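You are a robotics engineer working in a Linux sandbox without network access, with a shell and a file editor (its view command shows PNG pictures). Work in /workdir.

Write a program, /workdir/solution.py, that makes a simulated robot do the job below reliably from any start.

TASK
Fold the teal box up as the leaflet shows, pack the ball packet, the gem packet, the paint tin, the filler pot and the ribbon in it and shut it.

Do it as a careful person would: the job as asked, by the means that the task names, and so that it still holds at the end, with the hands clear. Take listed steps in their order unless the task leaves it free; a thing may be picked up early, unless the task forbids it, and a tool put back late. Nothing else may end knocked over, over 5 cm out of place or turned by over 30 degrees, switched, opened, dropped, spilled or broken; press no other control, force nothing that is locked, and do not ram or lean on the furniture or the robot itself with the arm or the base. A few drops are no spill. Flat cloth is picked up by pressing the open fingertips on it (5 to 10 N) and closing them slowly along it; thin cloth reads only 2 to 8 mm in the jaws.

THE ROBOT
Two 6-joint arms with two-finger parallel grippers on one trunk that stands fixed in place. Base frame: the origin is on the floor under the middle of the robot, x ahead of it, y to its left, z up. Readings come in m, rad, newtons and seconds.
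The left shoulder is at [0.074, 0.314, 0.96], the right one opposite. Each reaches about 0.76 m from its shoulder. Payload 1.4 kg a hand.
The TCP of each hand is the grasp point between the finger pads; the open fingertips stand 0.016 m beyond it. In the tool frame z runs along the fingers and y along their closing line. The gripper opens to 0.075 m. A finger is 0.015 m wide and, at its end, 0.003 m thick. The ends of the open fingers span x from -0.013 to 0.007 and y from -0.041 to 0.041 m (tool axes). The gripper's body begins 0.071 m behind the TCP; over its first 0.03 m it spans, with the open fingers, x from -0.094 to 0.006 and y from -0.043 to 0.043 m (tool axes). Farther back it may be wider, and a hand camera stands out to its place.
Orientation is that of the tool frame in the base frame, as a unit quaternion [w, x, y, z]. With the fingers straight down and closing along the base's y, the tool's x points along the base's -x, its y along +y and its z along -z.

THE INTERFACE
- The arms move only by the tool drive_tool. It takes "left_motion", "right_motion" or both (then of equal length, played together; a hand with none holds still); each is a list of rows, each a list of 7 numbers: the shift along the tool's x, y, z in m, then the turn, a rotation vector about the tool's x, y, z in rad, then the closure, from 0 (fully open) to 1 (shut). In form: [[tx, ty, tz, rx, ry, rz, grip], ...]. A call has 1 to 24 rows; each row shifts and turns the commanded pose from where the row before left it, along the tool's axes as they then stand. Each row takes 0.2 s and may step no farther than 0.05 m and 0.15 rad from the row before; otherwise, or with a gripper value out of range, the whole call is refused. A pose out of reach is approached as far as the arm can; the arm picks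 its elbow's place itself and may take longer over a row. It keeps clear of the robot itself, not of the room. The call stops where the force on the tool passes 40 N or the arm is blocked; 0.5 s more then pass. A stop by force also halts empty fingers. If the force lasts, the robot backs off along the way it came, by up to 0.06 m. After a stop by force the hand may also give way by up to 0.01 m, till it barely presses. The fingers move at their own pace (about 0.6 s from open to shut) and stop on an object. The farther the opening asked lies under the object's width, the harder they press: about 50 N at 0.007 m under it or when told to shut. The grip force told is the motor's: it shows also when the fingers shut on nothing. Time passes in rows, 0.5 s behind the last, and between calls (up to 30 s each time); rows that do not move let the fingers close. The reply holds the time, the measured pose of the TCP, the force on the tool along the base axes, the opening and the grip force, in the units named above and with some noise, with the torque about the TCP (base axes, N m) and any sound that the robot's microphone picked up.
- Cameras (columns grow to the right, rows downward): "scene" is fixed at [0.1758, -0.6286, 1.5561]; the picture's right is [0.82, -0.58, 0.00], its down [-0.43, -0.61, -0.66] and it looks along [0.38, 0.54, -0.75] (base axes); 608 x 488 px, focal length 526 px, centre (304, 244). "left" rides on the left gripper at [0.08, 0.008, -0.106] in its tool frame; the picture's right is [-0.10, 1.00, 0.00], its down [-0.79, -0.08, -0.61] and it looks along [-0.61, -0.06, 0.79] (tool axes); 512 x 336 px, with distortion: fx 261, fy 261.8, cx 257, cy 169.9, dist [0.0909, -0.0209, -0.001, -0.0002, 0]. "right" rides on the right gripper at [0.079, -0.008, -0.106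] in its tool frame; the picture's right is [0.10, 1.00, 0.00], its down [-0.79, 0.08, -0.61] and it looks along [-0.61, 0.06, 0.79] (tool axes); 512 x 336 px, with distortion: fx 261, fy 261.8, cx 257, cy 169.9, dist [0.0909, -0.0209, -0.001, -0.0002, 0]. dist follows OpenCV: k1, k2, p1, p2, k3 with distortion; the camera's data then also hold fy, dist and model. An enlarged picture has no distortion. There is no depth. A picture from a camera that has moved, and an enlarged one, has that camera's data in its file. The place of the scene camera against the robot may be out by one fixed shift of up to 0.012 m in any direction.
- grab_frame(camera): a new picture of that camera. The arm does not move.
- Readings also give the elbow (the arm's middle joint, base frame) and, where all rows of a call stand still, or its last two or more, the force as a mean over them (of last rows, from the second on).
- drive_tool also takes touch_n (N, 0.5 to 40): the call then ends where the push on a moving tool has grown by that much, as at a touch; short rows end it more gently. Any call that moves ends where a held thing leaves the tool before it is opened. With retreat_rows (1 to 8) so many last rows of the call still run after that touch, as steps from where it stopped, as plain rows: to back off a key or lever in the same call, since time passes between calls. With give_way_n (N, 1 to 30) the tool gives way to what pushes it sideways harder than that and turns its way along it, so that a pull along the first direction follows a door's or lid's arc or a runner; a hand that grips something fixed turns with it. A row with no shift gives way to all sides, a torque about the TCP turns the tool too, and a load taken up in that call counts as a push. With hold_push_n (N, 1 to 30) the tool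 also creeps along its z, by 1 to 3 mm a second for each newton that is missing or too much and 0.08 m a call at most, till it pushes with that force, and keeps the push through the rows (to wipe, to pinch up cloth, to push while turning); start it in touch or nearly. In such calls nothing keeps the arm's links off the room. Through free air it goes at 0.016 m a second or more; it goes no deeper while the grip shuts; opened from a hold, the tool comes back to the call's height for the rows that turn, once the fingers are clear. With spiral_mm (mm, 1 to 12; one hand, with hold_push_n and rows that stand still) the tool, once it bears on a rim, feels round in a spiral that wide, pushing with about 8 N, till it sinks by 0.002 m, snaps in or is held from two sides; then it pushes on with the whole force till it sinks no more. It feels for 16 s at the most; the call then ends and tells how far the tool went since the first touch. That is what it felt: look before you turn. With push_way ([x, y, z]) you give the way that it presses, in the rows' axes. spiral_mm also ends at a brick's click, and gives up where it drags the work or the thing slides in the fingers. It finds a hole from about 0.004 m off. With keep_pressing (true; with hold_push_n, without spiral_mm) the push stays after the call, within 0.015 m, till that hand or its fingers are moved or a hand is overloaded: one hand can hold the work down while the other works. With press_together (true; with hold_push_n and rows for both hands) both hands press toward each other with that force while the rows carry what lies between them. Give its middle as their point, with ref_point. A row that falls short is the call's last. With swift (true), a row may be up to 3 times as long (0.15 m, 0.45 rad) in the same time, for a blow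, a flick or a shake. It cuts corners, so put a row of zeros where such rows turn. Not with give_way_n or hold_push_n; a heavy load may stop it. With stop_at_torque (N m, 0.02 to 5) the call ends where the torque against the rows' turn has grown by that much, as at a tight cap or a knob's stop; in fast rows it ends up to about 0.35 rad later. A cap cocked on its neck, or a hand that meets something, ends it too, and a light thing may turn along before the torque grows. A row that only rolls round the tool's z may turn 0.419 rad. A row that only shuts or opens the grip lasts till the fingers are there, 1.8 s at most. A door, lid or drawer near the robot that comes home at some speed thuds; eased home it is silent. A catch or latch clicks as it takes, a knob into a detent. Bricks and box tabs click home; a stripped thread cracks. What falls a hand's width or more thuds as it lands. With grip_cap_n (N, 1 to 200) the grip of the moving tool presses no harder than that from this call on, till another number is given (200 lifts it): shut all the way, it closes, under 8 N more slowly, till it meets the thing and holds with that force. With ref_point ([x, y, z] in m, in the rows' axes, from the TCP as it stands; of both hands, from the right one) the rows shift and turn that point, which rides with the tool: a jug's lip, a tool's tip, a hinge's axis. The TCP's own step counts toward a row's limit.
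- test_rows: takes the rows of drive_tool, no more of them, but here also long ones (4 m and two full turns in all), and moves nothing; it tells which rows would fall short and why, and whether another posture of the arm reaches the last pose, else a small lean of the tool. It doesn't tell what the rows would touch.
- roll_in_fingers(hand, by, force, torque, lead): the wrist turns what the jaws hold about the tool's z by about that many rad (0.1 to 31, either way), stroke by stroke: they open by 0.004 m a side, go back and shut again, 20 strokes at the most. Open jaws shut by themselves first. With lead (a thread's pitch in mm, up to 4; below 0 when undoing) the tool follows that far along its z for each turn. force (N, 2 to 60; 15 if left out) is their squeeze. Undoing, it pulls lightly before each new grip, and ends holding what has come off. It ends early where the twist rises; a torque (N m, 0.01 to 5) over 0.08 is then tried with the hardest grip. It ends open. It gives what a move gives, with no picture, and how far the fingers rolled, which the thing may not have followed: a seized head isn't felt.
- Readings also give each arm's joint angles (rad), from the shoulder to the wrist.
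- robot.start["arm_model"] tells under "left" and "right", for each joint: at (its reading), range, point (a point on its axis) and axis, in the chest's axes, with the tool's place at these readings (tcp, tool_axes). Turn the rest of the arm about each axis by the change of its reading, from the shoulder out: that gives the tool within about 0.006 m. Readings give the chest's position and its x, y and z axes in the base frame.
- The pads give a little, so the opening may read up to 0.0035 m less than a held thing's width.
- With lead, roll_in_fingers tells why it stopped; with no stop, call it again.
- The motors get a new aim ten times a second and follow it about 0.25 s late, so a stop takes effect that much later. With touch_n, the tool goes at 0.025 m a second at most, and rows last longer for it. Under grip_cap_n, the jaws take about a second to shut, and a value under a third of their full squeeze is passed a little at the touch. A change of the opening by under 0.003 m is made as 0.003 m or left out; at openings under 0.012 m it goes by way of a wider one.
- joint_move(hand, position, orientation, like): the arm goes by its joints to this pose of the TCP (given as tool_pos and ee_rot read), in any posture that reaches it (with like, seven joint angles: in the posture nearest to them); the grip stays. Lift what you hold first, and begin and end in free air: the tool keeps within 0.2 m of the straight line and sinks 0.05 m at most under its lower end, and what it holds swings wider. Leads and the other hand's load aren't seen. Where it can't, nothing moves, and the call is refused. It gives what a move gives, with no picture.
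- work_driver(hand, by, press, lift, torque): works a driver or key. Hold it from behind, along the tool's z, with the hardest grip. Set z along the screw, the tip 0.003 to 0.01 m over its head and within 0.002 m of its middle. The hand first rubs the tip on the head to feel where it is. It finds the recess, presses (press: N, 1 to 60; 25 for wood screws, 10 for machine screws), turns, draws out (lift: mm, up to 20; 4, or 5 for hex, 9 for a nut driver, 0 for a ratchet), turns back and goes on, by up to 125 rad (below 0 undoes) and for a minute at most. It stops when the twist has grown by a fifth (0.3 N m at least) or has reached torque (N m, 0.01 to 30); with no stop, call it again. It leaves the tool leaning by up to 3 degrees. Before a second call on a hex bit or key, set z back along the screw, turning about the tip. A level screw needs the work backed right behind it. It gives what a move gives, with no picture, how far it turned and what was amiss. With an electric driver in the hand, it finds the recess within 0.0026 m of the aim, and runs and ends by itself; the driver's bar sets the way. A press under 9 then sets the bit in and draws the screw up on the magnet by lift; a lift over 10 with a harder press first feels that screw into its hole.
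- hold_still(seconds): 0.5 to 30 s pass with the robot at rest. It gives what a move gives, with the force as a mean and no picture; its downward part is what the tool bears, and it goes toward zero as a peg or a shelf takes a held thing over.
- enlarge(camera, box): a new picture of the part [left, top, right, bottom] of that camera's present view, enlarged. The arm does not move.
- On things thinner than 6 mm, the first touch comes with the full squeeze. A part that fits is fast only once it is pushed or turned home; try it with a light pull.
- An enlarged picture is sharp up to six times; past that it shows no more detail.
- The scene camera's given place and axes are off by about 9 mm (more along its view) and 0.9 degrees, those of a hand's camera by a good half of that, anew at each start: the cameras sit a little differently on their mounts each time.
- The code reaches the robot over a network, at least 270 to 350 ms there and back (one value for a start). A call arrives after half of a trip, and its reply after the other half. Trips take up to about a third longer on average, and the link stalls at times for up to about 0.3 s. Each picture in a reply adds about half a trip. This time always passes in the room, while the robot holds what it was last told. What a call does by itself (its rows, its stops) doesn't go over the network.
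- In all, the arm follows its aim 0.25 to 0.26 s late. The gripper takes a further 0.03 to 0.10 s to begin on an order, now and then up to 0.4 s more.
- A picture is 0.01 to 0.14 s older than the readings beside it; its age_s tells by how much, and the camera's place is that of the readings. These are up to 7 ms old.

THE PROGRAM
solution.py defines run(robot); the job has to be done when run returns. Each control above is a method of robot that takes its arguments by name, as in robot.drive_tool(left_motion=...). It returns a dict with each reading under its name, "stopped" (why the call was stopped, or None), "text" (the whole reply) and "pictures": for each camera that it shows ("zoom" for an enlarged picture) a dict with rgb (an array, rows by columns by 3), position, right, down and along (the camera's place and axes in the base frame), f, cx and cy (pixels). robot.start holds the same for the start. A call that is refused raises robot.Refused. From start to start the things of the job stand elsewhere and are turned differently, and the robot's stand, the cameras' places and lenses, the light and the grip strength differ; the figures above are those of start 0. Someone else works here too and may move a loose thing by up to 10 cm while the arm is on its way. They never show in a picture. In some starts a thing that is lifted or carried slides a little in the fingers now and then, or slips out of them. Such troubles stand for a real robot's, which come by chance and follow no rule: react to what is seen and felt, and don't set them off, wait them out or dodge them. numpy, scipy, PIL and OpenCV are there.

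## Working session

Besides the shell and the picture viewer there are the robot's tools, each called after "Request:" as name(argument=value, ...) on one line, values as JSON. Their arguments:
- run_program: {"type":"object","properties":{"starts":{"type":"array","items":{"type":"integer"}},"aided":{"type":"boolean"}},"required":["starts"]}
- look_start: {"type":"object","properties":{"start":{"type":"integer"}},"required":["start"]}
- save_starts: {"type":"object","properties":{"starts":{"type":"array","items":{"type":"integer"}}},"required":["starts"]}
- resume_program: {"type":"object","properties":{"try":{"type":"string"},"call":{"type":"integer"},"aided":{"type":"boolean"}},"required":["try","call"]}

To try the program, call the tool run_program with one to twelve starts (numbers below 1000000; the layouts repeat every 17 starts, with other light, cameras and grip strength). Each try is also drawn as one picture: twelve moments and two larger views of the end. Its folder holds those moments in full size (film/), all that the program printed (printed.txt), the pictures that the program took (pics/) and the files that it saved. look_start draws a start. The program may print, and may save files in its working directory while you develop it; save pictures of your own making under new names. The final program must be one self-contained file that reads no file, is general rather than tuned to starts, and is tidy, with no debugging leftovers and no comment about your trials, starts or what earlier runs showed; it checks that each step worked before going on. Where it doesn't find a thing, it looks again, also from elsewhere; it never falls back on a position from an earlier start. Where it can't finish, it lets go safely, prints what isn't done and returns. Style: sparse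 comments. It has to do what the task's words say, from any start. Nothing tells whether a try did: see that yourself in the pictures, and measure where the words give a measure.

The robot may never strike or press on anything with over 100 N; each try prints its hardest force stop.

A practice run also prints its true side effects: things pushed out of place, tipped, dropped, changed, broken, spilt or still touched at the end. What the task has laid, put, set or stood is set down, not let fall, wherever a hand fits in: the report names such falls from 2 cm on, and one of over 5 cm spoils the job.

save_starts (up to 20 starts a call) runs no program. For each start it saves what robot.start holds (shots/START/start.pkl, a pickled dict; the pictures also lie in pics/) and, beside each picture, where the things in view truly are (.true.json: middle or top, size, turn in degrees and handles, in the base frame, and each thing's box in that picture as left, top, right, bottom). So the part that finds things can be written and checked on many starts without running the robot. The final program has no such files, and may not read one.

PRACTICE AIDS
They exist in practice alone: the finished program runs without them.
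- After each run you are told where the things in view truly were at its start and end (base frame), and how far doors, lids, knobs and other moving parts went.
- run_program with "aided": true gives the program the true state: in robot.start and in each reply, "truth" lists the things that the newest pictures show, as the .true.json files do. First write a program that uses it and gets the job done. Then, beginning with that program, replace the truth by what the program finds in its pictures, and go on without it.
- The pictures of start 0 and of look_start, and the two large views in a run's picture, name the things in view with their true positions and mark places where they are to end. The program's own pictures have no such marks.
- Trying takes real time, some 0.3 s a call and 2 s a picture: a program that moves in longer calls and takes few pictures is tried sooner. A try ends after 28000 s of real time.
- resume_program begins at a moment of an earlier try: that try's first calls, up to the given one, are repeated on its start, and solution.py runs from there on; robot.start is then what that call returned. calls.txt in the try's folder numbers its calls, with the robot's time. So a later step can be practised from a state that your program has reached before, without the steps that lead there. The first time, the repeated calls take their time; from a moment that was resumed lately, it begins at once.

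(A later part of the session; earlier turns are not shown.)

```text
truly, at the end (base frame, m): teal box middle [0.392, -0.071, 0.741], turned -179.0 degrees; ball packet middle [0.427, -0.044, 0.753], turned 2.0 degrees; teal box inside top [0.392, -0.073, 0.743], turned -179.0 degrees; gem packet middle [0.348, -0.078, 0.752], turned 1.0 degrees; paint tin middle [0.361, -0.031, 0.753], turned -27.0 degrees; filler pot middle [0.37, -0.121, 0.753], turned -27.0 degrees; ribbon middle [0.421, -0.101, 0.752], turned -57.0 degrees; supplies board middle [0.451, 0.232, 0.758], turned 47.0 degrees; teal box right back ear middle [0.341, -0.156, 0.768], turned to 89.5 degrees (shut 90.0, open 0.0); teal box back wall middle [0.393, -0.159, 0.768], turned to 87.7 degrees (shut 90.0, open 0.0); teal box left back ear middle [0.445, -0.154, 0.768], turned to 89.5 degrees (shut 90.0, open 0.0)
truly, parts that move: teal box right side turns from 90 (shut) to 0 (open) degrees: -0 at the start, -0 to 119 on the way, 89.6 at the end; teal box right front ear turns from 90 (shut) to 0 (open) degrees: -0 at the start, -1.7 to 130.4 on the way, 89.6 at the end; teal box right back ear turns from 90 (shut) to 0 (open) degrees: 0 at the start, -2.4 to 148.4 on the way, 89.5 at the end; teal box front wall turns from 90 (shut) to 0 (open) degrees: -0 at the start, -5.6 to 90.5 on the way, 89.5 at the end; teal box wall top turns from 90 (shut) to 0 (open) degrees: -0 at the start, -0.1 to 103.3 on the way, 90.4 at the end; teal box inner wall turns from 90 (shut) to 0 (open) degrees: -0 at the start, -3.4 to 104 on the way, 88.8 at the end; teal box back wall turns from 90 (shut) to 0 (open) degrees: -0 at the start, -1.1 to 88 on the way, 87.7 at the end; teal box left side turns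 from 90 (shut) to 0 (open) degrees: -0 at the start, -0 to 145.3 on the way, 89.6 at the end
A pinch is broken off: the card isn't in the fingers
A pinch is broken off: the card isn't in the fingers
The box is folded, packed and shut.

start 173: the program ran to its end; ended at 2663 s after 1240 calls; force stops 0; side effects: none; picture: runs/097_start173/film.png
truly, at the start (base frame, m): teal box middle [0.424, -0.391, 0.741], turned 161.0 degrees; ball packet middle [0.439, 0.04, 0.758], turned 152.0 degrees; teal box inside top [0.424, -0.393, 0.743], turned 161.0 degrees; gem packet middle [0.441, 0.13, 0.757], turned 152.0 degrees; paint tin middle [0.551, 0.165, 0.758], turned 152.0 degrees; filler pot middle [0.48, 0.203, 0.758], turned 152.0 degrees; ribbon middle [0.512, 0.092, 0.757], turned 152.0 degrees; teal box right front ear middle [0.359, -0.25, 0.741], turned to -0.0 degrees (shut 90.0, open 0.0); teal box right side middle [0.322, -0.356, 0.741], turned to -0.0 degrees (shut 90.0, open 0.0); teal box front wall middle [0.461, -0.284, 0.741], turned to -0.0 degrees (shut 90.0, open 0.0); teal box wall top middle [0.471, -0.256, 0.741], turned to -0.0 degrees (shut 90.0, open 0.0); teal box inner wall middle [0.48, -0.228, 0.741], turned to -0.0 degrees (shut 90.0, open 0.0); teal box right back ear middle [0.285, -0.462, 0.741], turned to 0.0 degrees (shut 90.0, open 0.0); teal box left front ear middle [0.563, -0.32, 0.741], turned to -0.0 degrees (shut 90.0, open 0.0); teal box back wall middle [0.387, -0.498, 0.741], turned to -0.0 degrees (shut 90.0, open 0.0); teal box left side middle [0.526, -0.426, 0.741], turned to -0.0 degrees (shut 90.0, open 0.0)
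truly, at the end (base frame, m): teal box middle [0.363, -0.201, 0.741], turned 179.0 degrees; ball packet middle [0.401, -0.144, 0.753], turned 179.0 degrees; teal box inside top [0.363, -0.203, 0.743], turned 179.0 degrees; gem packet middle [0.321, -0.184, 0.752], turned 177.0 degrees; paint tin middle [0.336, -0.145, 0.753], turned 79.0 degrees; filler pot middle [0.329, -0.226, 0.753], turned 64.0 degrees; ribbon middle [0.397, -0.186, 0.752], turned 115.0 degrees; teal box lid flap middle [0.359, -0.451, 0.888], turned to 60.1 degrees (shut 90.0, open 0.0); teal box right lid wing middle [0.284, -0.385, 0.827], turned to 93.4 degrees (shut 90.0, open 0.0); teal box lid middle [0.36, -0.398, 0.81], turned to 30.9 degrees (shut 90.0, open 0.0); teal box left lid wing middle [0.437, -0.388, 0.827], turned to 89.5 degrees (shut 90.0, open 0.0); teal box right back ear middle [0.309, -0.284, 0.768], turned to 87.9 degrees (shut 90.0, open 0.0); teal box back wall middle [0.361, -0.314, 0.747], turned to 13.0 degrees (shut 90.0, open 0.0); teal box left back ear middle [0.414, -0.287, 0.768], turned to 87.1 degrees (shut 90.0, open 0.0); teal box right side middle [0.281, -0.2, 0.768], turned to 89.2 degrees (shut 90.0, open 0.0); teal box left side middle [0.445, -0.202, 0.768], turned to 89.2 degrees (shut 90.0, open 0.0)
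truly, parts that move: teal box right front ear turns from 90 (shut) to 0 (open) degrees: -0 at the start, -1.4 to 130.1 on the way, 89.6 at the end; teal box right side turns from 90 (shut) to 0 (open) degrees: -0 at the start, -0 to 124.4 on the way, 89.2 at the end; teal box front wall turns from 90 (shut) to 0 (open) degrees: -0 at the start, -4.3 to 90.8 on the way, 89.5 at the end; teal box wall top turns from 90 (shut) to 0 (open) degrees: -0 at the start, -0.1 to 93.6 on the way, 90.6 at the end; teal box inner wall turns from 90 (shut) to 0 (open) degrees: -0 at the start, -0 to 109 on the way, 88.6 at the end; teal box right back ear turns from 90 (shut) to 0 (open) degrees: 0 at the start, -0.4 to 149 on the way, 87.9 at the end; teal box left front ear turns from 90 (shut) to 0 (open) degrees: -0 at the start, -6.2 to 131.6 on the way, 89.6 at the end; teal box back wall turns from 90 (shut) to 0 (open) degrees: -0 at the start, -0.6 to 67.6 on the way, 13 at the end
A pinch is broken off: the card isn't in the fingers
A pinch is broken off: the card isn't in the fingers
Trouble with shutting the lid: the wings don't go in
Trouble with shutting the lid: the lid can't be set up for shutting
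Trouble with shutting the lid: the lid can't be set up for shutting
Trouble with shutting the lid: the lid can't be set up for shutting
Trouble with shutting the lid: the lid can't be set up for shutting
Not done: shutting the lid

start 174: the program ran to its end; ended at 1878 s after 863 calls; force stops 0; side effects: none; picture: runs/097_start174/film.png
truly, at the start (base frame, m): teal box middle [0.4, -0.189, 0.741], turned 152.0 degrees; ball packet middle [0.481, 0.148, 0.758], turned 132.0 degrees; teal box inside top [0.4, -0.19, 0.743], turned 152.0 degrees; gem packet middle [0.514, 0.231, 0.757], turned 132.0 degrees; paint tin middle [0.63, 0.226, 0.758], turned 132.0 degrees; filler pot middle [0.576, 0.286, 0.758], turned 132.0 degrees; ribbon middle [0.568, 0.171, 0.757], turned 132.0 degrees; teal box right front ear middle [0.357, -0.039, 0.741], turned to -0.0 degrees (shut 90.0, open 0.0); teal box right side middle [0.304, -0.139, 0.741], turned to -0.0 degrees (shut 90.0, open 0.0); teal box front wall middle [0.453, -0.088, 0.741], turned to -0.0 degrees (shut 90.0, open 0.0); teal box wall top middle [0.467, -0.062, 0.741], turned to -0.0 degrees (shut 90.0, open 0.0); teal box right back ear middle [0.252, -0.239, 0.741], turned to 0.0 degrees (shut 90.0, open 0.0); teal box inner wall middle [0.48, -0.036, 0.741], turned to -0.0 degrees (shut 90.0, open 0.0); supplies board middle [0.532, 0.193, 0.758], turned 132.0 degrees; teal box back wall middle [0.348, -0.289, 0.741], turned to -0.0 degrees (shut 90.0, open 0.0); teal box left front ear middle [0.548, -0.139, 0.741], turned to -0.0 degrees (shut 90.0, open 0.0)
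truly, at the end (base frame, m): teal box middle [0.381, -0.068, 0.741], turned -178.0 degrees; ball packet middle [0.417, -0.039, 0.753], turned -179.0 degrees; teal box inside top [0.381, -0.069, 0.743], turned -178.0 degrees; gem packet middle [0.34, -0.074, 0.752], turned 180.0 degrees; paint tin middle [0.349, -0.032, 0.753], turned 43.0 degrees; filler pot middle [0.36, -0.12, 0.753], turned 44.0 degrees; ribbon middle [0.405, -0.094, 0.752], turned 28.0 degrees; teal box right back ear middle [0.331, -0.153, 0.768], turned to 89.5 degrees (shut 90.0, open 0.0); teal box back wall middle [0.383, -0.155, 0.768], turned to 87.7 degrees (shut 90.0, open 0.0); teal box left back ear middle [0.435, -0.15, 0.768], turned to 89.5 degrees (shut 90.0, open 0.0); supplies board middle [0.532, 0.193, 0.758], turned 132.0 degrees
truly, parts that move: teal box right front ear turns from 90 (shut) to 0 (open) degrees: -0 at the start, -0.8 to 131.1 on the way, 89.6 at the end; teal box right side turns from 90 (shut) to 0 (open) degrees: -0 at the start, -0 to 127.2 on the way, 90.2 at the end; teal box front wall turns from 90 (shut) to 0 (open) degrees: -0 at the start, -3.1 to 90.5 on the way, 89.5 at the end; teal box wall top turns from 90 (shut) to 0 (open) degrees: -0 at the start, -0.1 to 96.8 on the way, 88 at the end; teal box right back ear turns from 90 (shut) to 0 (open) degrees: 0 at the start, 0 to 148.1 on the way, 89.5 at the end; teal box inner wall turns from 90 (shut) to 0 (open) degrees: -0 at the start, -0 to 107.9 on the way, 91.2 at the end; teal box back wall turns from 90 (shut) to 0 (open) degrees: -0 at the start, -0.5 to 88.7 on the way, 87.7 at the end; teal box left front ear turns from 90 (shut) to 0 (open) degrees: -0 at the start, -8.3 to 130.6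 on the way, 89.6 at the end
The box is folded, packed and shut.
```

```bash
cd /workdir; cat src/h_pack.py
```

```text
BOARD = TABLE + 0.008


class Block:
    """An upright block, or a cylinder if it has no width; its pose is the middle of its bottom."""

    def __init__(self, length, width, height, pose=None):
        self.size = np.array([length, width or length, height]) / 1000
        self.radius = 0 if width else self.size[0] / 2
        self.pose = pose

    def beside(self, points):
        q = np.abs(points[..., :2]) - self.size[:2] / 2 + self.radius
        return np.linalg.norm(q.clip(0), axis=-1) + q.max(-1).clip(None, 0) - self.radius

    def distance(self, points):
        points = apply(inv(self.pose), points)
        return np.maximum(self.beside(points), points[..., 2] - self.size[2])

    def outline(self):
        ways = np.array([heading(a) for a in np.arange(16) * np.pi / 8])
        return (ways if self.radius else (1.5 * ways).clip(-1, 1)) * self.size / 2


class Item(Block):
    """A thing to pack; slot is its x, y and turn in the box, rim the edge of its top that has another colour."""

    def __init__(self, name, size, colour, slot, rim=0.0):
        super().__init__(*size)
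        self.name, self.dimensions, self.colour, self.rim = name, size, colour, rim
        self.slot = frame(rot(Z * slot[2] * RAD), [slot[0] / 1000, slot[1] / 1000, CARD / 2])

    def matches(self, view, box, near, span):
        """The best few scores and poses of the item in a view, in the plane of near and within span of it."""
        cell, turn = (0.001, 2) if span < 0.03 else (0.0025, 12)
        edge, half = round(span / cell), round(0.05 / cell)
        steps = np.arange(-edge - half, edge + half + 1) * cell
        grid = np.stack(np.broadcast_arrays(steps[:, None], steps, self.size[2]), -1)
        points = apply(near, grid)
        uv = view.project(points)
        rgb, seen = sample(view.rgb, uv), view.holds(uv)
        card = np.zeros(seen.shape)
        card[seen] = box.hit(view.eye, points[seen] - view.eye)[0]
        seen, masks = card > 0.97, colours(rgb)
        pale = masks["white"] | masks["wood"] & np.isfinite(card)
        value = np.float32(rgb.max(-1) * (masks[self.colour] | pale) * seen)
        brightest = np.maximum(cv2.dilate(value, np.ones((int(0.03 / cell),) * 2)), 0.7 * np.percentile(view.rgb.max(-1), 90))
        # bare metal shows darker in the box's shade
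        top = (10 * (value / brightest - np.where(np.isfinite(card) & (self.rim > 0), 0.53, 0.68))).clip(-1, 1)
        if self.colour != "white":
            top = np.where(masks[self.colour] & (value > 0.55 * brightest), 1, top)
        top = cv2.morphologyEx(np.float32(top), cv2.MORPH_CLOSE, np.ones((2 * int(0.003 / cell) + 1,) * 2)) * seen
        # the item's side may have any colour
        eye, patch = apply(inv(near), view.eye), grid[edge:-edge, edge:-edge]
        side = eye * self.size[2] / eye[2] * (span < 0.05)
        yaws, scores = [0] if self.radius else np.arange(-90, 90, turn) * RAD, []
        for yaw in yaws:
            away = [self.beside((patch - share * side) @ rot(Z * yaw)) for share in (0, 0.5, 1)]
            inside = (-(away[0] + self.rim) / 0.002).clip(0, 1)
            outside = (np.min(away, 0) / 0.002).clip(0, 1) * (np.min(away, 0) < 0.007)
            kernel = np.float32(inside / inside.sum() - outside / outside.sum()) / 2
            agree, shown = (cv2.matchTemplate(np.float32(image), k, cv2.TM_CCORR)
                            for image, k in ((top, kernel), (seen, np.abs(kernel))))
            scores.append(agree / np.maximum(shown, 0.5) - 0.7 * (1 - shown))
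        best, which = np.max(scores, 0), np.argmax(scores, 0)
        peaks = np.argwhere(best == cv2.dilate(best, np.ones((int(0.04 / cell),) * 2)))
        return [(best[i, j], near @ frame(rot(Z * yaws[which[i, j]]), [(i - edge) * cell, (j - edge) * cell, 0]))
                for i, j in sorted(peaks, key=lambda peak: -best[tuple(peak)])[:3]]

    def shade(self, view, pose):
        """The colour that the view shows on the item; a bright top may be washed out."""
        points = [apply(pose, self.outline() * share + Z * self.size[2] * level)
                  for share in (0.2, 0.4, 0.6, 0.8) for level in (1, 0.6, 0.2)]
        masks = colours(sample(view.rgb, view.project(np.array(points))))
        colour = max(("purple", "pink", "yellow"), key=lambda name: masks[name].mean())
        return colour if masks[colour].mean() > 0.08 else "white"

    def on_wood(self, view, pose):
        around = apply(pose, self.outline() * 1.5)
        return colours(sample(view.rgb, view.project(around)))["wood"].mean() > 0.6


class Packer(Builder):
    """Packs the things with the left hand."""

    PAD = TIP - 0.004 * Z
    WALLS = ((2.8, 170, 53, 81.5, 0), (2.8, 170, 53, -81.5, 0), (164, 10, 54, 0, 83), (164, 2.8, 50, 0, -83.5))

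    def __init__(self, robot):
        super().__init__(robot)
        self.items = [Item("ball packet", (58, 40, 21), "white", (38, 26, 0)),
                      Item("gem packet", (46, 34, 18), "purple", (-42, -4, 0)),
                      Item("paint tin", (45, None, 21), "white", (-30, 41, 0), 0.0035),
                      Item("filler pot", (48, None, 21), "yellow", (-27, -51, 0)),
                      Item("ribbon", (44, None, 18), "pink", (30, -27, 0))]
        self.seats = {}

    def obstacles(self, item):
        for other in self.items:
            if other.name in self.seats:
                other.pose = self.box.pose @ self.seats[other.name]
        walls = [Block(*size, self.box.pose @ frame(None, [x / 1000, y / 1000, 0])) for *size, x, y in self.WALLS]
        return walls + [other for other in self.items if other is not item and other.pose is not None]

    def clearance(self, item, points):
        near = [block for block in self.obstacles(item) if block.distance(points.reshape(-1, 3)[::17]).min() < 0.06]
        return np.min([block.distance(points).min(-1) for block in near] + [np.ones(points.shape[:-2])], 0)

    def margin(self, points, back=0.082):
        """How far these points keep from where the wings, the flap and the back wall are to be."""
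        x, y, _ = np.moveaxis(apply(inv(self.box.pose), points), -1, 0)
        return np.minimum(0.073 - np.abs(x), np.minimum(0.069 - y, y + back)).min(-1)

    def packed(self, item):
        if item.name not in self.seats:
            return False
        others = self.obstacles(item)[len(self.WALLS):]
        outline = apply(item.pose, item.outline())
        # the back wall shoves in what stands out a little there
        return self.margin(outline, 0.094) > -0.002 and all(other.distance(outline).min() > -0.004 for other in others)

    def reaching(self, point, bearing, tilt, roll=0):
        """The hand with its pads at the point, its camera towards the bearing and its top tilted that way."""
        cam = heading(bearing)
        return tool(-Z - np.tan(tilt * RAD) * cam + np.tan(roll * RAD) * np.cross(Z, cam), cam, point, self.PAD)

    def spot_item(self, item, view, near, span):
        """Takes an item's place from a view, be it in the box, on the board or on the table."""
        found = []
        for score, pose in item.matches(view, self.box, frame(None, [*near[:2], BOARD]), span):
            if score > 0.45 and item.shade(view, pose) == item.colour:
                boxed = self.margin(pose[None, :3, 3]) > -0.005
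                height = self.box.pose[2, 3] + CARD / 2 if boxed else TABLE if item.on_wood(view, pose) else BOARD
                alike = [(*other.matches(view, self.box, frame(None, [*pose[:2, 3], height]), 0.014)[0], other)
                         for other in self.items if other.colour == item.colour]
                score, pose, best = max(alike, key=lambda match: match[0])
                if best is item and score > (0.64 if boxed else 0.86 if span > 0.05 and item.colour == "white" else 0.7):
                    found.append((score, pose, boxed))
        if not found:
            return False
        item.score, item.pose, boxed = max(found, key=lambda match: match[0])
        self.seats.pop(item.name, None)
        if boxed:
            self.seats[item.name] = inv(self.box.pose) @ item.pose
        return True

    def overview(self, wanted):
        """Looks over the table and into the box until these items are seen."""
        hand, wanted = self.left, list(wanted)
        x, y, _ = self.box.spot
        stations = [(0.36, 0.22), (0.38, 0.10), (0.38, 0.34), (0.46, 0.2), (0.29, 0.2), (x - 0.03, y + 0.03), (x - 0.05, y - 0.03)]
        for station, turn in [(station, turn) for turn in (0, -0.9) for station in stations]:
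            point = np.array([*station, TABLE + 0.17])
            poses = [self.reaching(point, self.inward(point) + turn, tilt) for tilt in (-10, 0, 10, 20, 30)]
            self.go(hand, hand.easiest(poses, lambda pose: [pose]), 0)
            view = self.view(hand)
            for item in list(wanted):
                near, span = ((0.48, 0.15), 0.28) if item.pose is None else (item.pose[:2, 3], 0.28 if turn else 0.15)
                if self.spot_item(item, view, near, span):
                    wanted.remove(item)
            if not wanted:
                return
        raise Trouble(f"the {wanted[0].name} isn't to be seen")

    def inward(self, point):
        x, y, _ = self.left.chain.point[0] - point
        return np.arctan2(y, x)

    def inspect(self, item):
        """Looks at an item from as steeply above as the arm allows."""
        point = item.pose[:3, 3]
        poses = [backed(self.reaching(point, self.inward(point) + turn, tilt), 0.115)
                 for tilt in (0, 8, 16, 24, 32) for turn in (0, -0.8, 0.8, -1.5)]
        poses = [raised(pose, max(0, TABLE + 0.085 - pose[2, 3])) for pose in poses]
        self.travel(self.left, self.left.easiest(poses, lambda pose: [pose]), OPENING, TABLE + 0.085)
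        if self.margin(point[None]) > -0.04:
            self.look(self.left)
        if not self.spot_item(item, self.view(self.left), point, 0.04):
            self.overview([item])

    def plan_pick(self, item):
        """The hand's pose, the item's width in the jaws and their opening."""
        middle = apply(item.pose, Z * item.size[2] / 2)
        yaw = np.arctan2(item.pose[1, 0], item.pose[0, 0])
        options = []
        turns, offsets = (range(0, 360, 15), [0]) if item.radius else (range(0, 360, 90), (0, 0.011))
        for turn, offset, tilt, roll in itertools.product(turns, offsets, (0, 10, 18, 25, 31, 37, 43), (0, -10, 10)):
            pose = self.reaching(middle + offset * heading(yaw + turn * RAD), yaw + turn * RAD, tilt, roll)
            across = item.size[0 if turn % 180 else 1]
            cost = 0.0002 * abs(tilt - 20) + 0.0004 * abs(roll) + 0.4 * (across - item.size[1]) + 0.15 * offset
            cost -= 0.001 * np.cos(yaw + turn * RAD - self.inward(middle))
            for width in (min(OPENING, across + 0.022), across + 0.009):
                room = self.clearance(item, apply(pose, hand_hull(width)))
                options.append((cost - min(room, 0.006) - 0.4 * (width - across), pose, across, width))
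        for _, pose, across, width in sorted(options, key=lambda option: option[0]):
            if min(self.left.ease(T) for T in (pose, backed(pose, 0.08), raised(pose, 0.01))) > 0.03:
                return pose, across, width
        raise Trouble(f"the {item.name} is out of reach")

    def plan_place(self, item, hold, across):
        """The hand's pose that sets the item down near its slot, with room for the fingers; hold is the item in the hand."""
        steps = np.arange(-0.104, 0.105, 0.004)
        places = apply(self.box.pose, item.slot[:3, 3] + [(x, y, 0) for x in steps for y in steps])
        places = places[self.margin(places[:, None]) > item.size[1] / 2]
        away = np.linalg.norm(apply(inv(self.box.pose @ item.slot), places), axis=1)
        awaited = [Block(*other.dimensions, self.box.pose @ other.slot) for other in self.items
                   if other is not item and other.name not in self.seats]
        picked, options = np.arctan2(-hold[0, 2], -hold[2, 2]) / RAD, []
        for bearing, tilt in itertools.product(np.arange(45, 226, 15) * RAD + self.box.spot[2], (10, 17, 24)):
            if abs(tilt - picked) > 21:
                continue
            pose = self.reaching(np.zeros(3), bearing, tilt)
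            outline = apply(pose @ hold, item.outline())
            shift = -np.r_[outline[:, :2].mean(0), outline[:, 2].min()]
            feet = places[:, None] + (outline + shift) * [1, 1, 0]
            room = np.minimum(self.margin(feet) + 0.002, self.clearance(item, feet))
            free = np.flatnonzero(room > 0)
            if len(free):
                hull = apply(pose, hand_hull(across + 0.008)) + shift
                room = np.minimum(room[free], self.clearance(item, places[free, None] + hull)).clip(None, 0.007)
                crowding = sum((0.01 - block.distance(feet[free]).min(1)).clip(0) for block in awaited)
                costs = 0.15 * away[free] + 0.5 * crowding + 0.00008 * abs(tilt - picked) - room - 3 * room.clip(None, 0)
                options += [(costs[i], frame(None, places[free[i]] + shift) @ pose) for i in np.argsort(costs)[:6]]
        for _, pose in sorted(options, key=lambda option: option[0]):
            if min(self.left.ease(pose), self.left.ease(raised(pose, 0.06))) > 0.03:
                return pose
        raise Trouble(f"there is no room for the {item.name}")

    def approach(self, item, pose, width):
        """Brings the fingers close to the item, and tells whether it still lies there."""
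        self.move(self.left, backed(pose, 0.036), width, speed=0.08, settle=2)
        score, found = item.matches(self.view(self.left), self.box, frame(None, item.pose[:3, 3]), 0.014)[0]
        say('close', item.name, float(score), (found[:2, 3] - item.pose[:2, 3]) * 1e3)
        return score > 0.6 and gap(found, item.pose)[0] < 0.008

    def pick(self, item):
        """Gives the hand's pose as it closed on the item, and the item's width in the jaws."""
        hand, doubted = self.left, False
        for _ in range(7):
            pose, across, width = self.plan_pick(item)
            seen, above = item.pose, backed(pose, 0.085)
            self.travel(hand, hand.lifted(above, TABLE + 0.075 - above[2, 3]), OPENING, TABLE + 0.085)
            if not self.spot_item(item, self.view(hand), seen[:3, 3], 0.03):
                self.overview([item])
            elif gap(seen, item.pose)[0] < 0.012:
                pose, across, width = self.plan_pick(item)
                if gap(pose, above)[1] < 0.3:
                    self.plan_place(item, inv(pose) @ item.pose, across)
                    if self.approach(item, pose, width) or doubted:
                        break
                    self.move(hand, hand.lifted(hand.want, 0.045), speed=0.08)
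                    doubted = True
        else:
            raise Trouble(f"the {item.name} doesn't stay in its place")
        self.move(hand, pose, speed=0.05, settle=1)
        hand.cap = 9
        self.grip(hand, 0)
        self.wait(0.5)
        return pose, across

    def holding(self, across, leeway=0.007):
        return across - 0.007 < self.left.opening < across + leeway

    def lower(self, pose):
        self.move(self.left, self.left.lifted(pose, 0.03), speed=0.06, settle=2)
        self.move(self.left, raised(pose, 0.009), speed=0.03)

    def set_down(self, pose, across):
        hand = self.left
        self.move(hand, raised(pose, -0.001), speed=0.03, settle=1)
        self.grip(hand, across + 0.008)
        self.move(hand, hand.lifted(pose, 0.03), speed=0.05)

    def transfer(self, item):
        hand = self.left
        origin, across = self.pick(item)
        hold, boxed = inv(origin) @ item.pose, item.name in self.seats
        try:
            if not self.holding(across):
                raise Trouble("the fingers have missed")
            if boxed and not self.holding(across, 0.0008):
                self.grip(hand, across + 0.01)
                raise Trouble("the fingers have caught the card too")
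            self.move(hand, [hand.lifted(origin, height) for height in (0.03, 0.075)], speed=0.08)
            if not self.holding(across):
                raise Trouble("it has slipped")
            self.hover(hand, lambda: hand.lifted(self.plan_place(item, hold, across), 0.072), 0, TABLE + 0.08)
            place = self.plan_place(item, hold, across)
            item.pose = frame(None, (place @ hold)[:3, 3])
            self.seats.pop(item.name, None)
            self.travel(hand, hand.lifted(place, 0.072), 0)
            if not self.holding(across):
                raise Trouble("it has slipped")
            self.lower(place)
            if hand.pose[2, 3] > place[2, 3] + 0.016:
                raise Trouble("something is in the way")
            self.set_down(place, across)
        except Trouble as trouble:
            print(f"Trouble with the {item.name}: {trouble}")
            if self.holding(across):
                item.pose = origin @ hold
                self.travel(hand, hand.lifted(origin, 0.075), 0, TABLE + 0.08)
                self.lower(origin)
                self.set_down(origin, across)
            else:
                self.grip(hand, min(OPENING, hand.opening + 0.008))
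        finally:
            hand.cap = 200
        self.move(hand, hand.lifted(hand.want, TABLE + 0.09 - hand.want[2, 3]), speed=0.1)

    def pack(self):
        spot = self.tray_spot(0.082)
        if np.linalg.norm(spot[:2] - self.left.chain.point[0, :2]) > 0.53:
            spot = self.ground.spot((0.35, -0.03), 0.07, [(-0.1, 0.1, -0.15, 0.11), (-0.1, 0.1, -0.35, -0.15)])
        self.bring(spot)
        self.park(self.right)
        self.home = None
        self.overview([item for item in self.items if item.name not in self.seats] or self.items[:1])
        for item in self.items * 2:
            for _ in range(5):
                if self.packed(item):
                    break
                self.transfer(item)
                self.inspect(item)
            else:
                raise Trouble(f"the {item.name} doesn't get into the box")
        for item in self.items:
            self.inspect(item)
        loose = [item.name for item in self.items if not self.packed(item)]
        if loose:
            raise Trouble(f"the {loose[0]} doesn't lie in the box")
```

View /workdir/runs/097_start163/film.png

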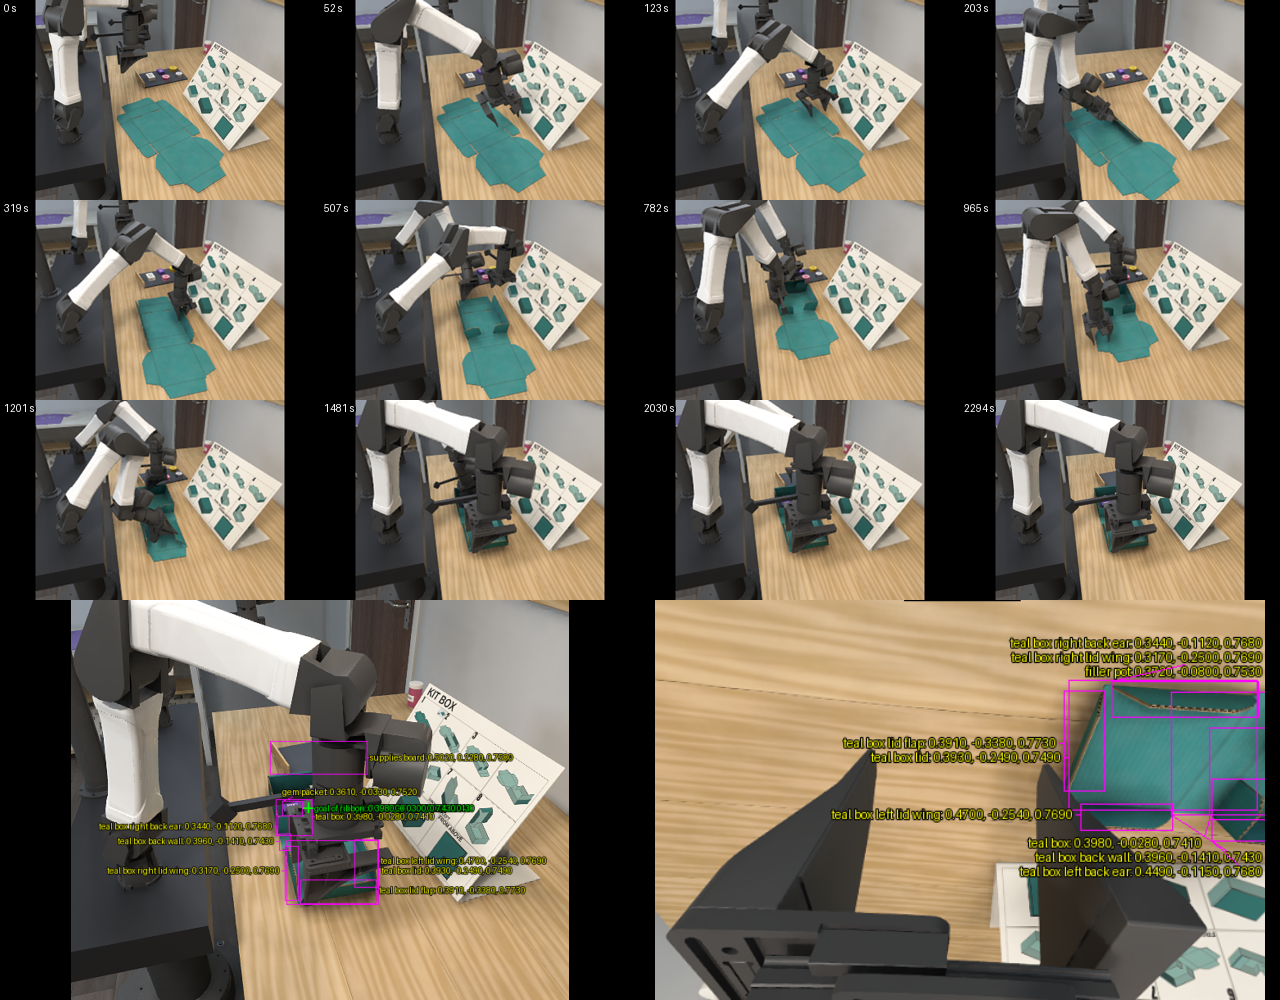

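```bash
cd /workdir && ls runs/097_start163 runs/097_start163/pics | head -20; ls runs/097_start163/pics/*left.png | wc -l; ls runs/097_start163/pics/*left.png | tail -130 | xargs -n1 basename | tr '\n' ' '; head -5 runs/097_start163/calls.txt; cat sheet.py; cat runs/097_start163/pics/$(ls runs/097_start163/pics | grep left.json | tail -1)
```

```text
runs/097_start163:
calls.txt
film
film.png
pics
printed.txt
solution.py

runs/097_start163/pics:
000_left.json
000_left.png
000_right.json
000_right.png
000_scene.json
000_scene.png
002_scene.json
002_scene.png
005_right.json
005_right.png
007_right.json
152
1044_left.png 1046_left.png 1048_left.png 1050_left.png 1052_left.png 1054_left.png 1056_left.png 1058_left.png 1060_left.png 1062_left.png 1064_left.png 1067_left.png 1069_left.png 1071_left.png 1073_left.png 1075_left.png 1077_left.png 209_left.png 211_left.png 213_left.png 216_left.png 218_left.png 220_left.png 222_left.png 224_left.png 227_left.png 230_left.png 232_left.png 288_left.png 487_left.png 705_left.png 707_left.png 710_left.png 713_left.png 722_left.png 734_left.png 735_left.png 738_left.png 741_left.png 748_left.png 760_left.png 761_left.png 763_left.png 765_left.png 767_left.png 769_left.png 771_left.png 773_left.png 775_left.png 777_left.png 779_left.png 782_left.png 784_left.png 786_left.png 788_left.png 790_left.png 792_left.png 794_left.png 796_left.png 799_left.png 801_left.png 803_left.png 805_left.png 808_left.png 812_left.png 819_left.png 830_left.png 831_left.png 833_left.png 836_left.png 843_left.png 856_left.png 857_left.png 860_left.png 863_left.png 869_left.png 880_left.png 881_left.png 883_left.png 884_left.png 886_left.png 887_left.png 889_left.png 890_left.png 892_left.png 895_left.png 896_left.png 898_left.png 899_left.png 904_left.png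 906_left.png 908_left.png 910_left.png 912_left.png 915_left.png 922_left.png 934_left.png 935_left.png 937_left.png 938_left.png 940_left.png 941_left.png 943_left.png 944_left.png 946_left.png 947_left.png 949_left.png 950_left.png 955_left.png 957_left.png 959_left.png 961_left.png 963_left.png 965_left.png 967_left.png 969_left.png 971_left.png 973_left.png 975_left.png 977_left.png 979_left.png 981_left.png 983_left.png 985_left.png 987_left.png 990_left.png 992_left.png 994_left.png 996_left.png 998_left.png 1 4.1 s drive_tool
2 4.5 s grab_frame
3 9.7 s drive_tool
4 10.1 s grab_frame
5 14.7 s drive_tool
import sys,glob,cv2,numpy as np,os
run=sorted(glob.glob('/workdir/runs/*'+(sys.argv[1] if len(sys.argv)>1 and sys.argv[1]!='-' else '')+'*'))[-1]
fs=sorted(f for f in glob.glob(run+'/pics/*.png') if not os.path.basename(f).startswith('000'))
if len(sys.argv)>2 and sys.argv[2]!='-': fs=[f for f in fs if any(k in os.path.basename(f) for k in sys.argv[2].split(','))]
if len(sys.argv)>3: fs=eval('fs['+sys.argv[3]+']')
W=int(sys.argv[4]) if len(sys.argv)>4 else 400; H=int(W*.8); C=1600//W
T=[]
for f in fs:
    im=cv2.imread(f); k=min(W/im.shape[1],H/im.shape[0]); im=cv2.resize(im,None,fx=k,fy=k,interpolation=cv2.INTER_AREA if k<1 else cv2.INTER_CUBIC)
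    b=np.zeros((H,W,3),'u1'); b[:im.shape[0],:im.shape[1]]=im[:H,:W]; b=(255*(b/255.)**.8).astype('u1'); cv2.putText(b,os.path.basename(f)[:-4],(3,14),0,.5,(0,255,255),1); T.append(b)
C=min(C,len(T))
while len(T)%C: T.append(T[0]*0)
cv2.imwrite('/workdir/pics/t.png',np.vstack([np.hstack(T[i:i+C]) for i in range(0,len(T),C)])); print(run,len(fs))
{"position": [0.3363, 0.1338, 1.0336], "right": [0.6248, 0.7806, -0.0139], "down": [0.6676, -0.5249, 0.528], "along": [0.4048, -0.3392, -0.8492], "f": 261.0, "cx": 257.0, "cy": 169.9, "fy": 261.8, "dist": [0.0909, -0.0209, -0.001, -0.0002, 0], "model": "radial", "age_s": 0.038}
```

```bash
cd /workdir && cat > /tmp/sh.py <<'E'
import sys,glob,cv2,numpy as np
run=glob.glob('/workdir/runs/'+sys.argv[1]+'*')[0]; ns=[int(x) for x in sys.argv[2].split(',')]; W=int(sys.argv[3]) if len(sys.argv)>3 else 400
T=[]
for n in ns:
    f=glob.glob(run+'/pics/%03d_*.png'%n)[0]; im=cv2.imread(f); k=W/512; im=cv2.resize(im,(W,int(336*k)),interpolation=cv2.INTER_AREA if k<1 else cv2.INTER_CUBIC)
    cv2.putText(im,f.split('/')[-1][:-4],(3,14),0,.5,(0,0,255),1); T.append(im)
C=min(1600//W,len(T))
while len(T)%C: T.append(T[0]*0)
cv2.imwrite('/workdir/pics/t.png',np.vstack([np.hstack(T[i:i+C]) for i in range(0,len(T),C)]))
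E
python3 /tmp/sh.py 097_start163 705,735,761,763,765,767,769,771,773,775,777,779,782,784,786,788,790,792,794,796
```

```text
(no output)
```

View /workdir/pics/t.png

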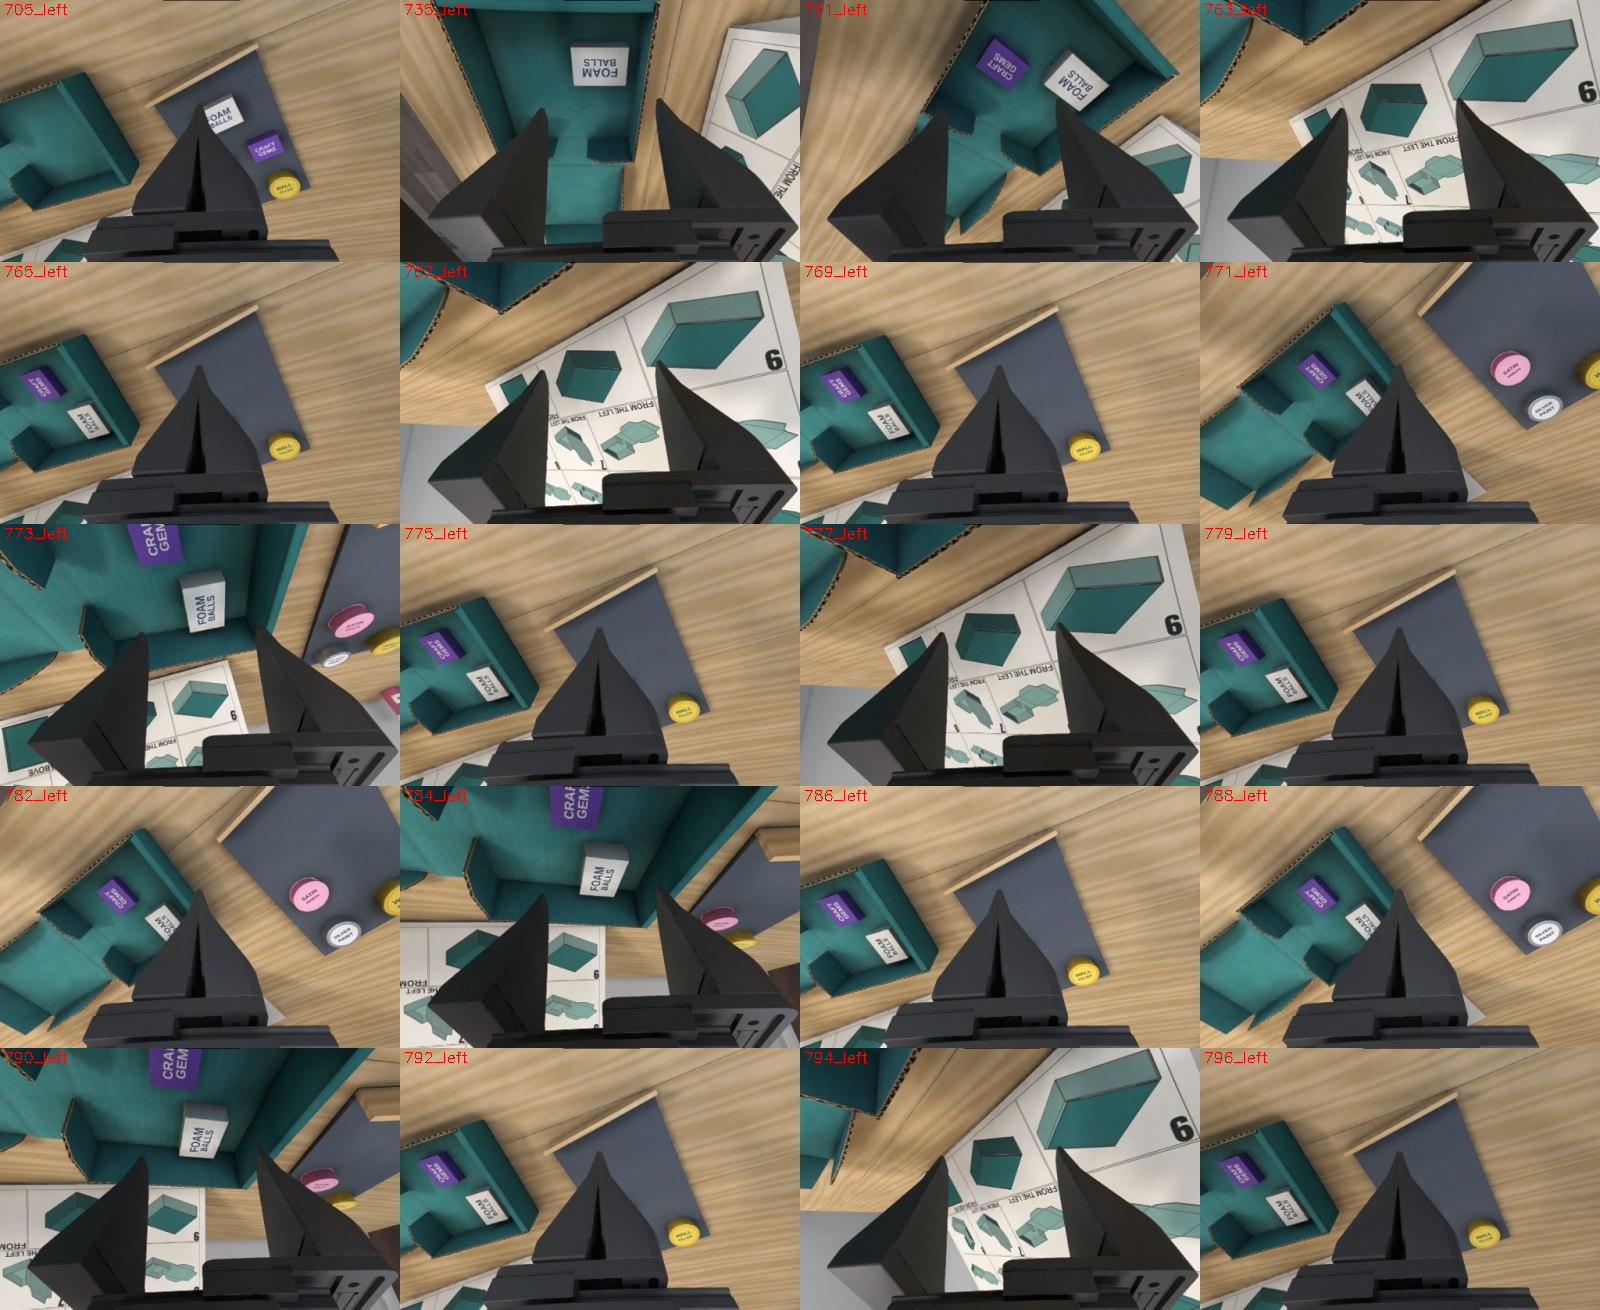

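```bash
cd /workdir && python3 /tmp/sh.py 097_start163 799,801,803,805,808,812,819,831,833,843,857,860,869,881,884,887,890,892,896,899,904,906,908,910,912,915,922,935,938,941,944,947,950,955,957,959,961,963,965,967 320
```

```text
(no output)
```

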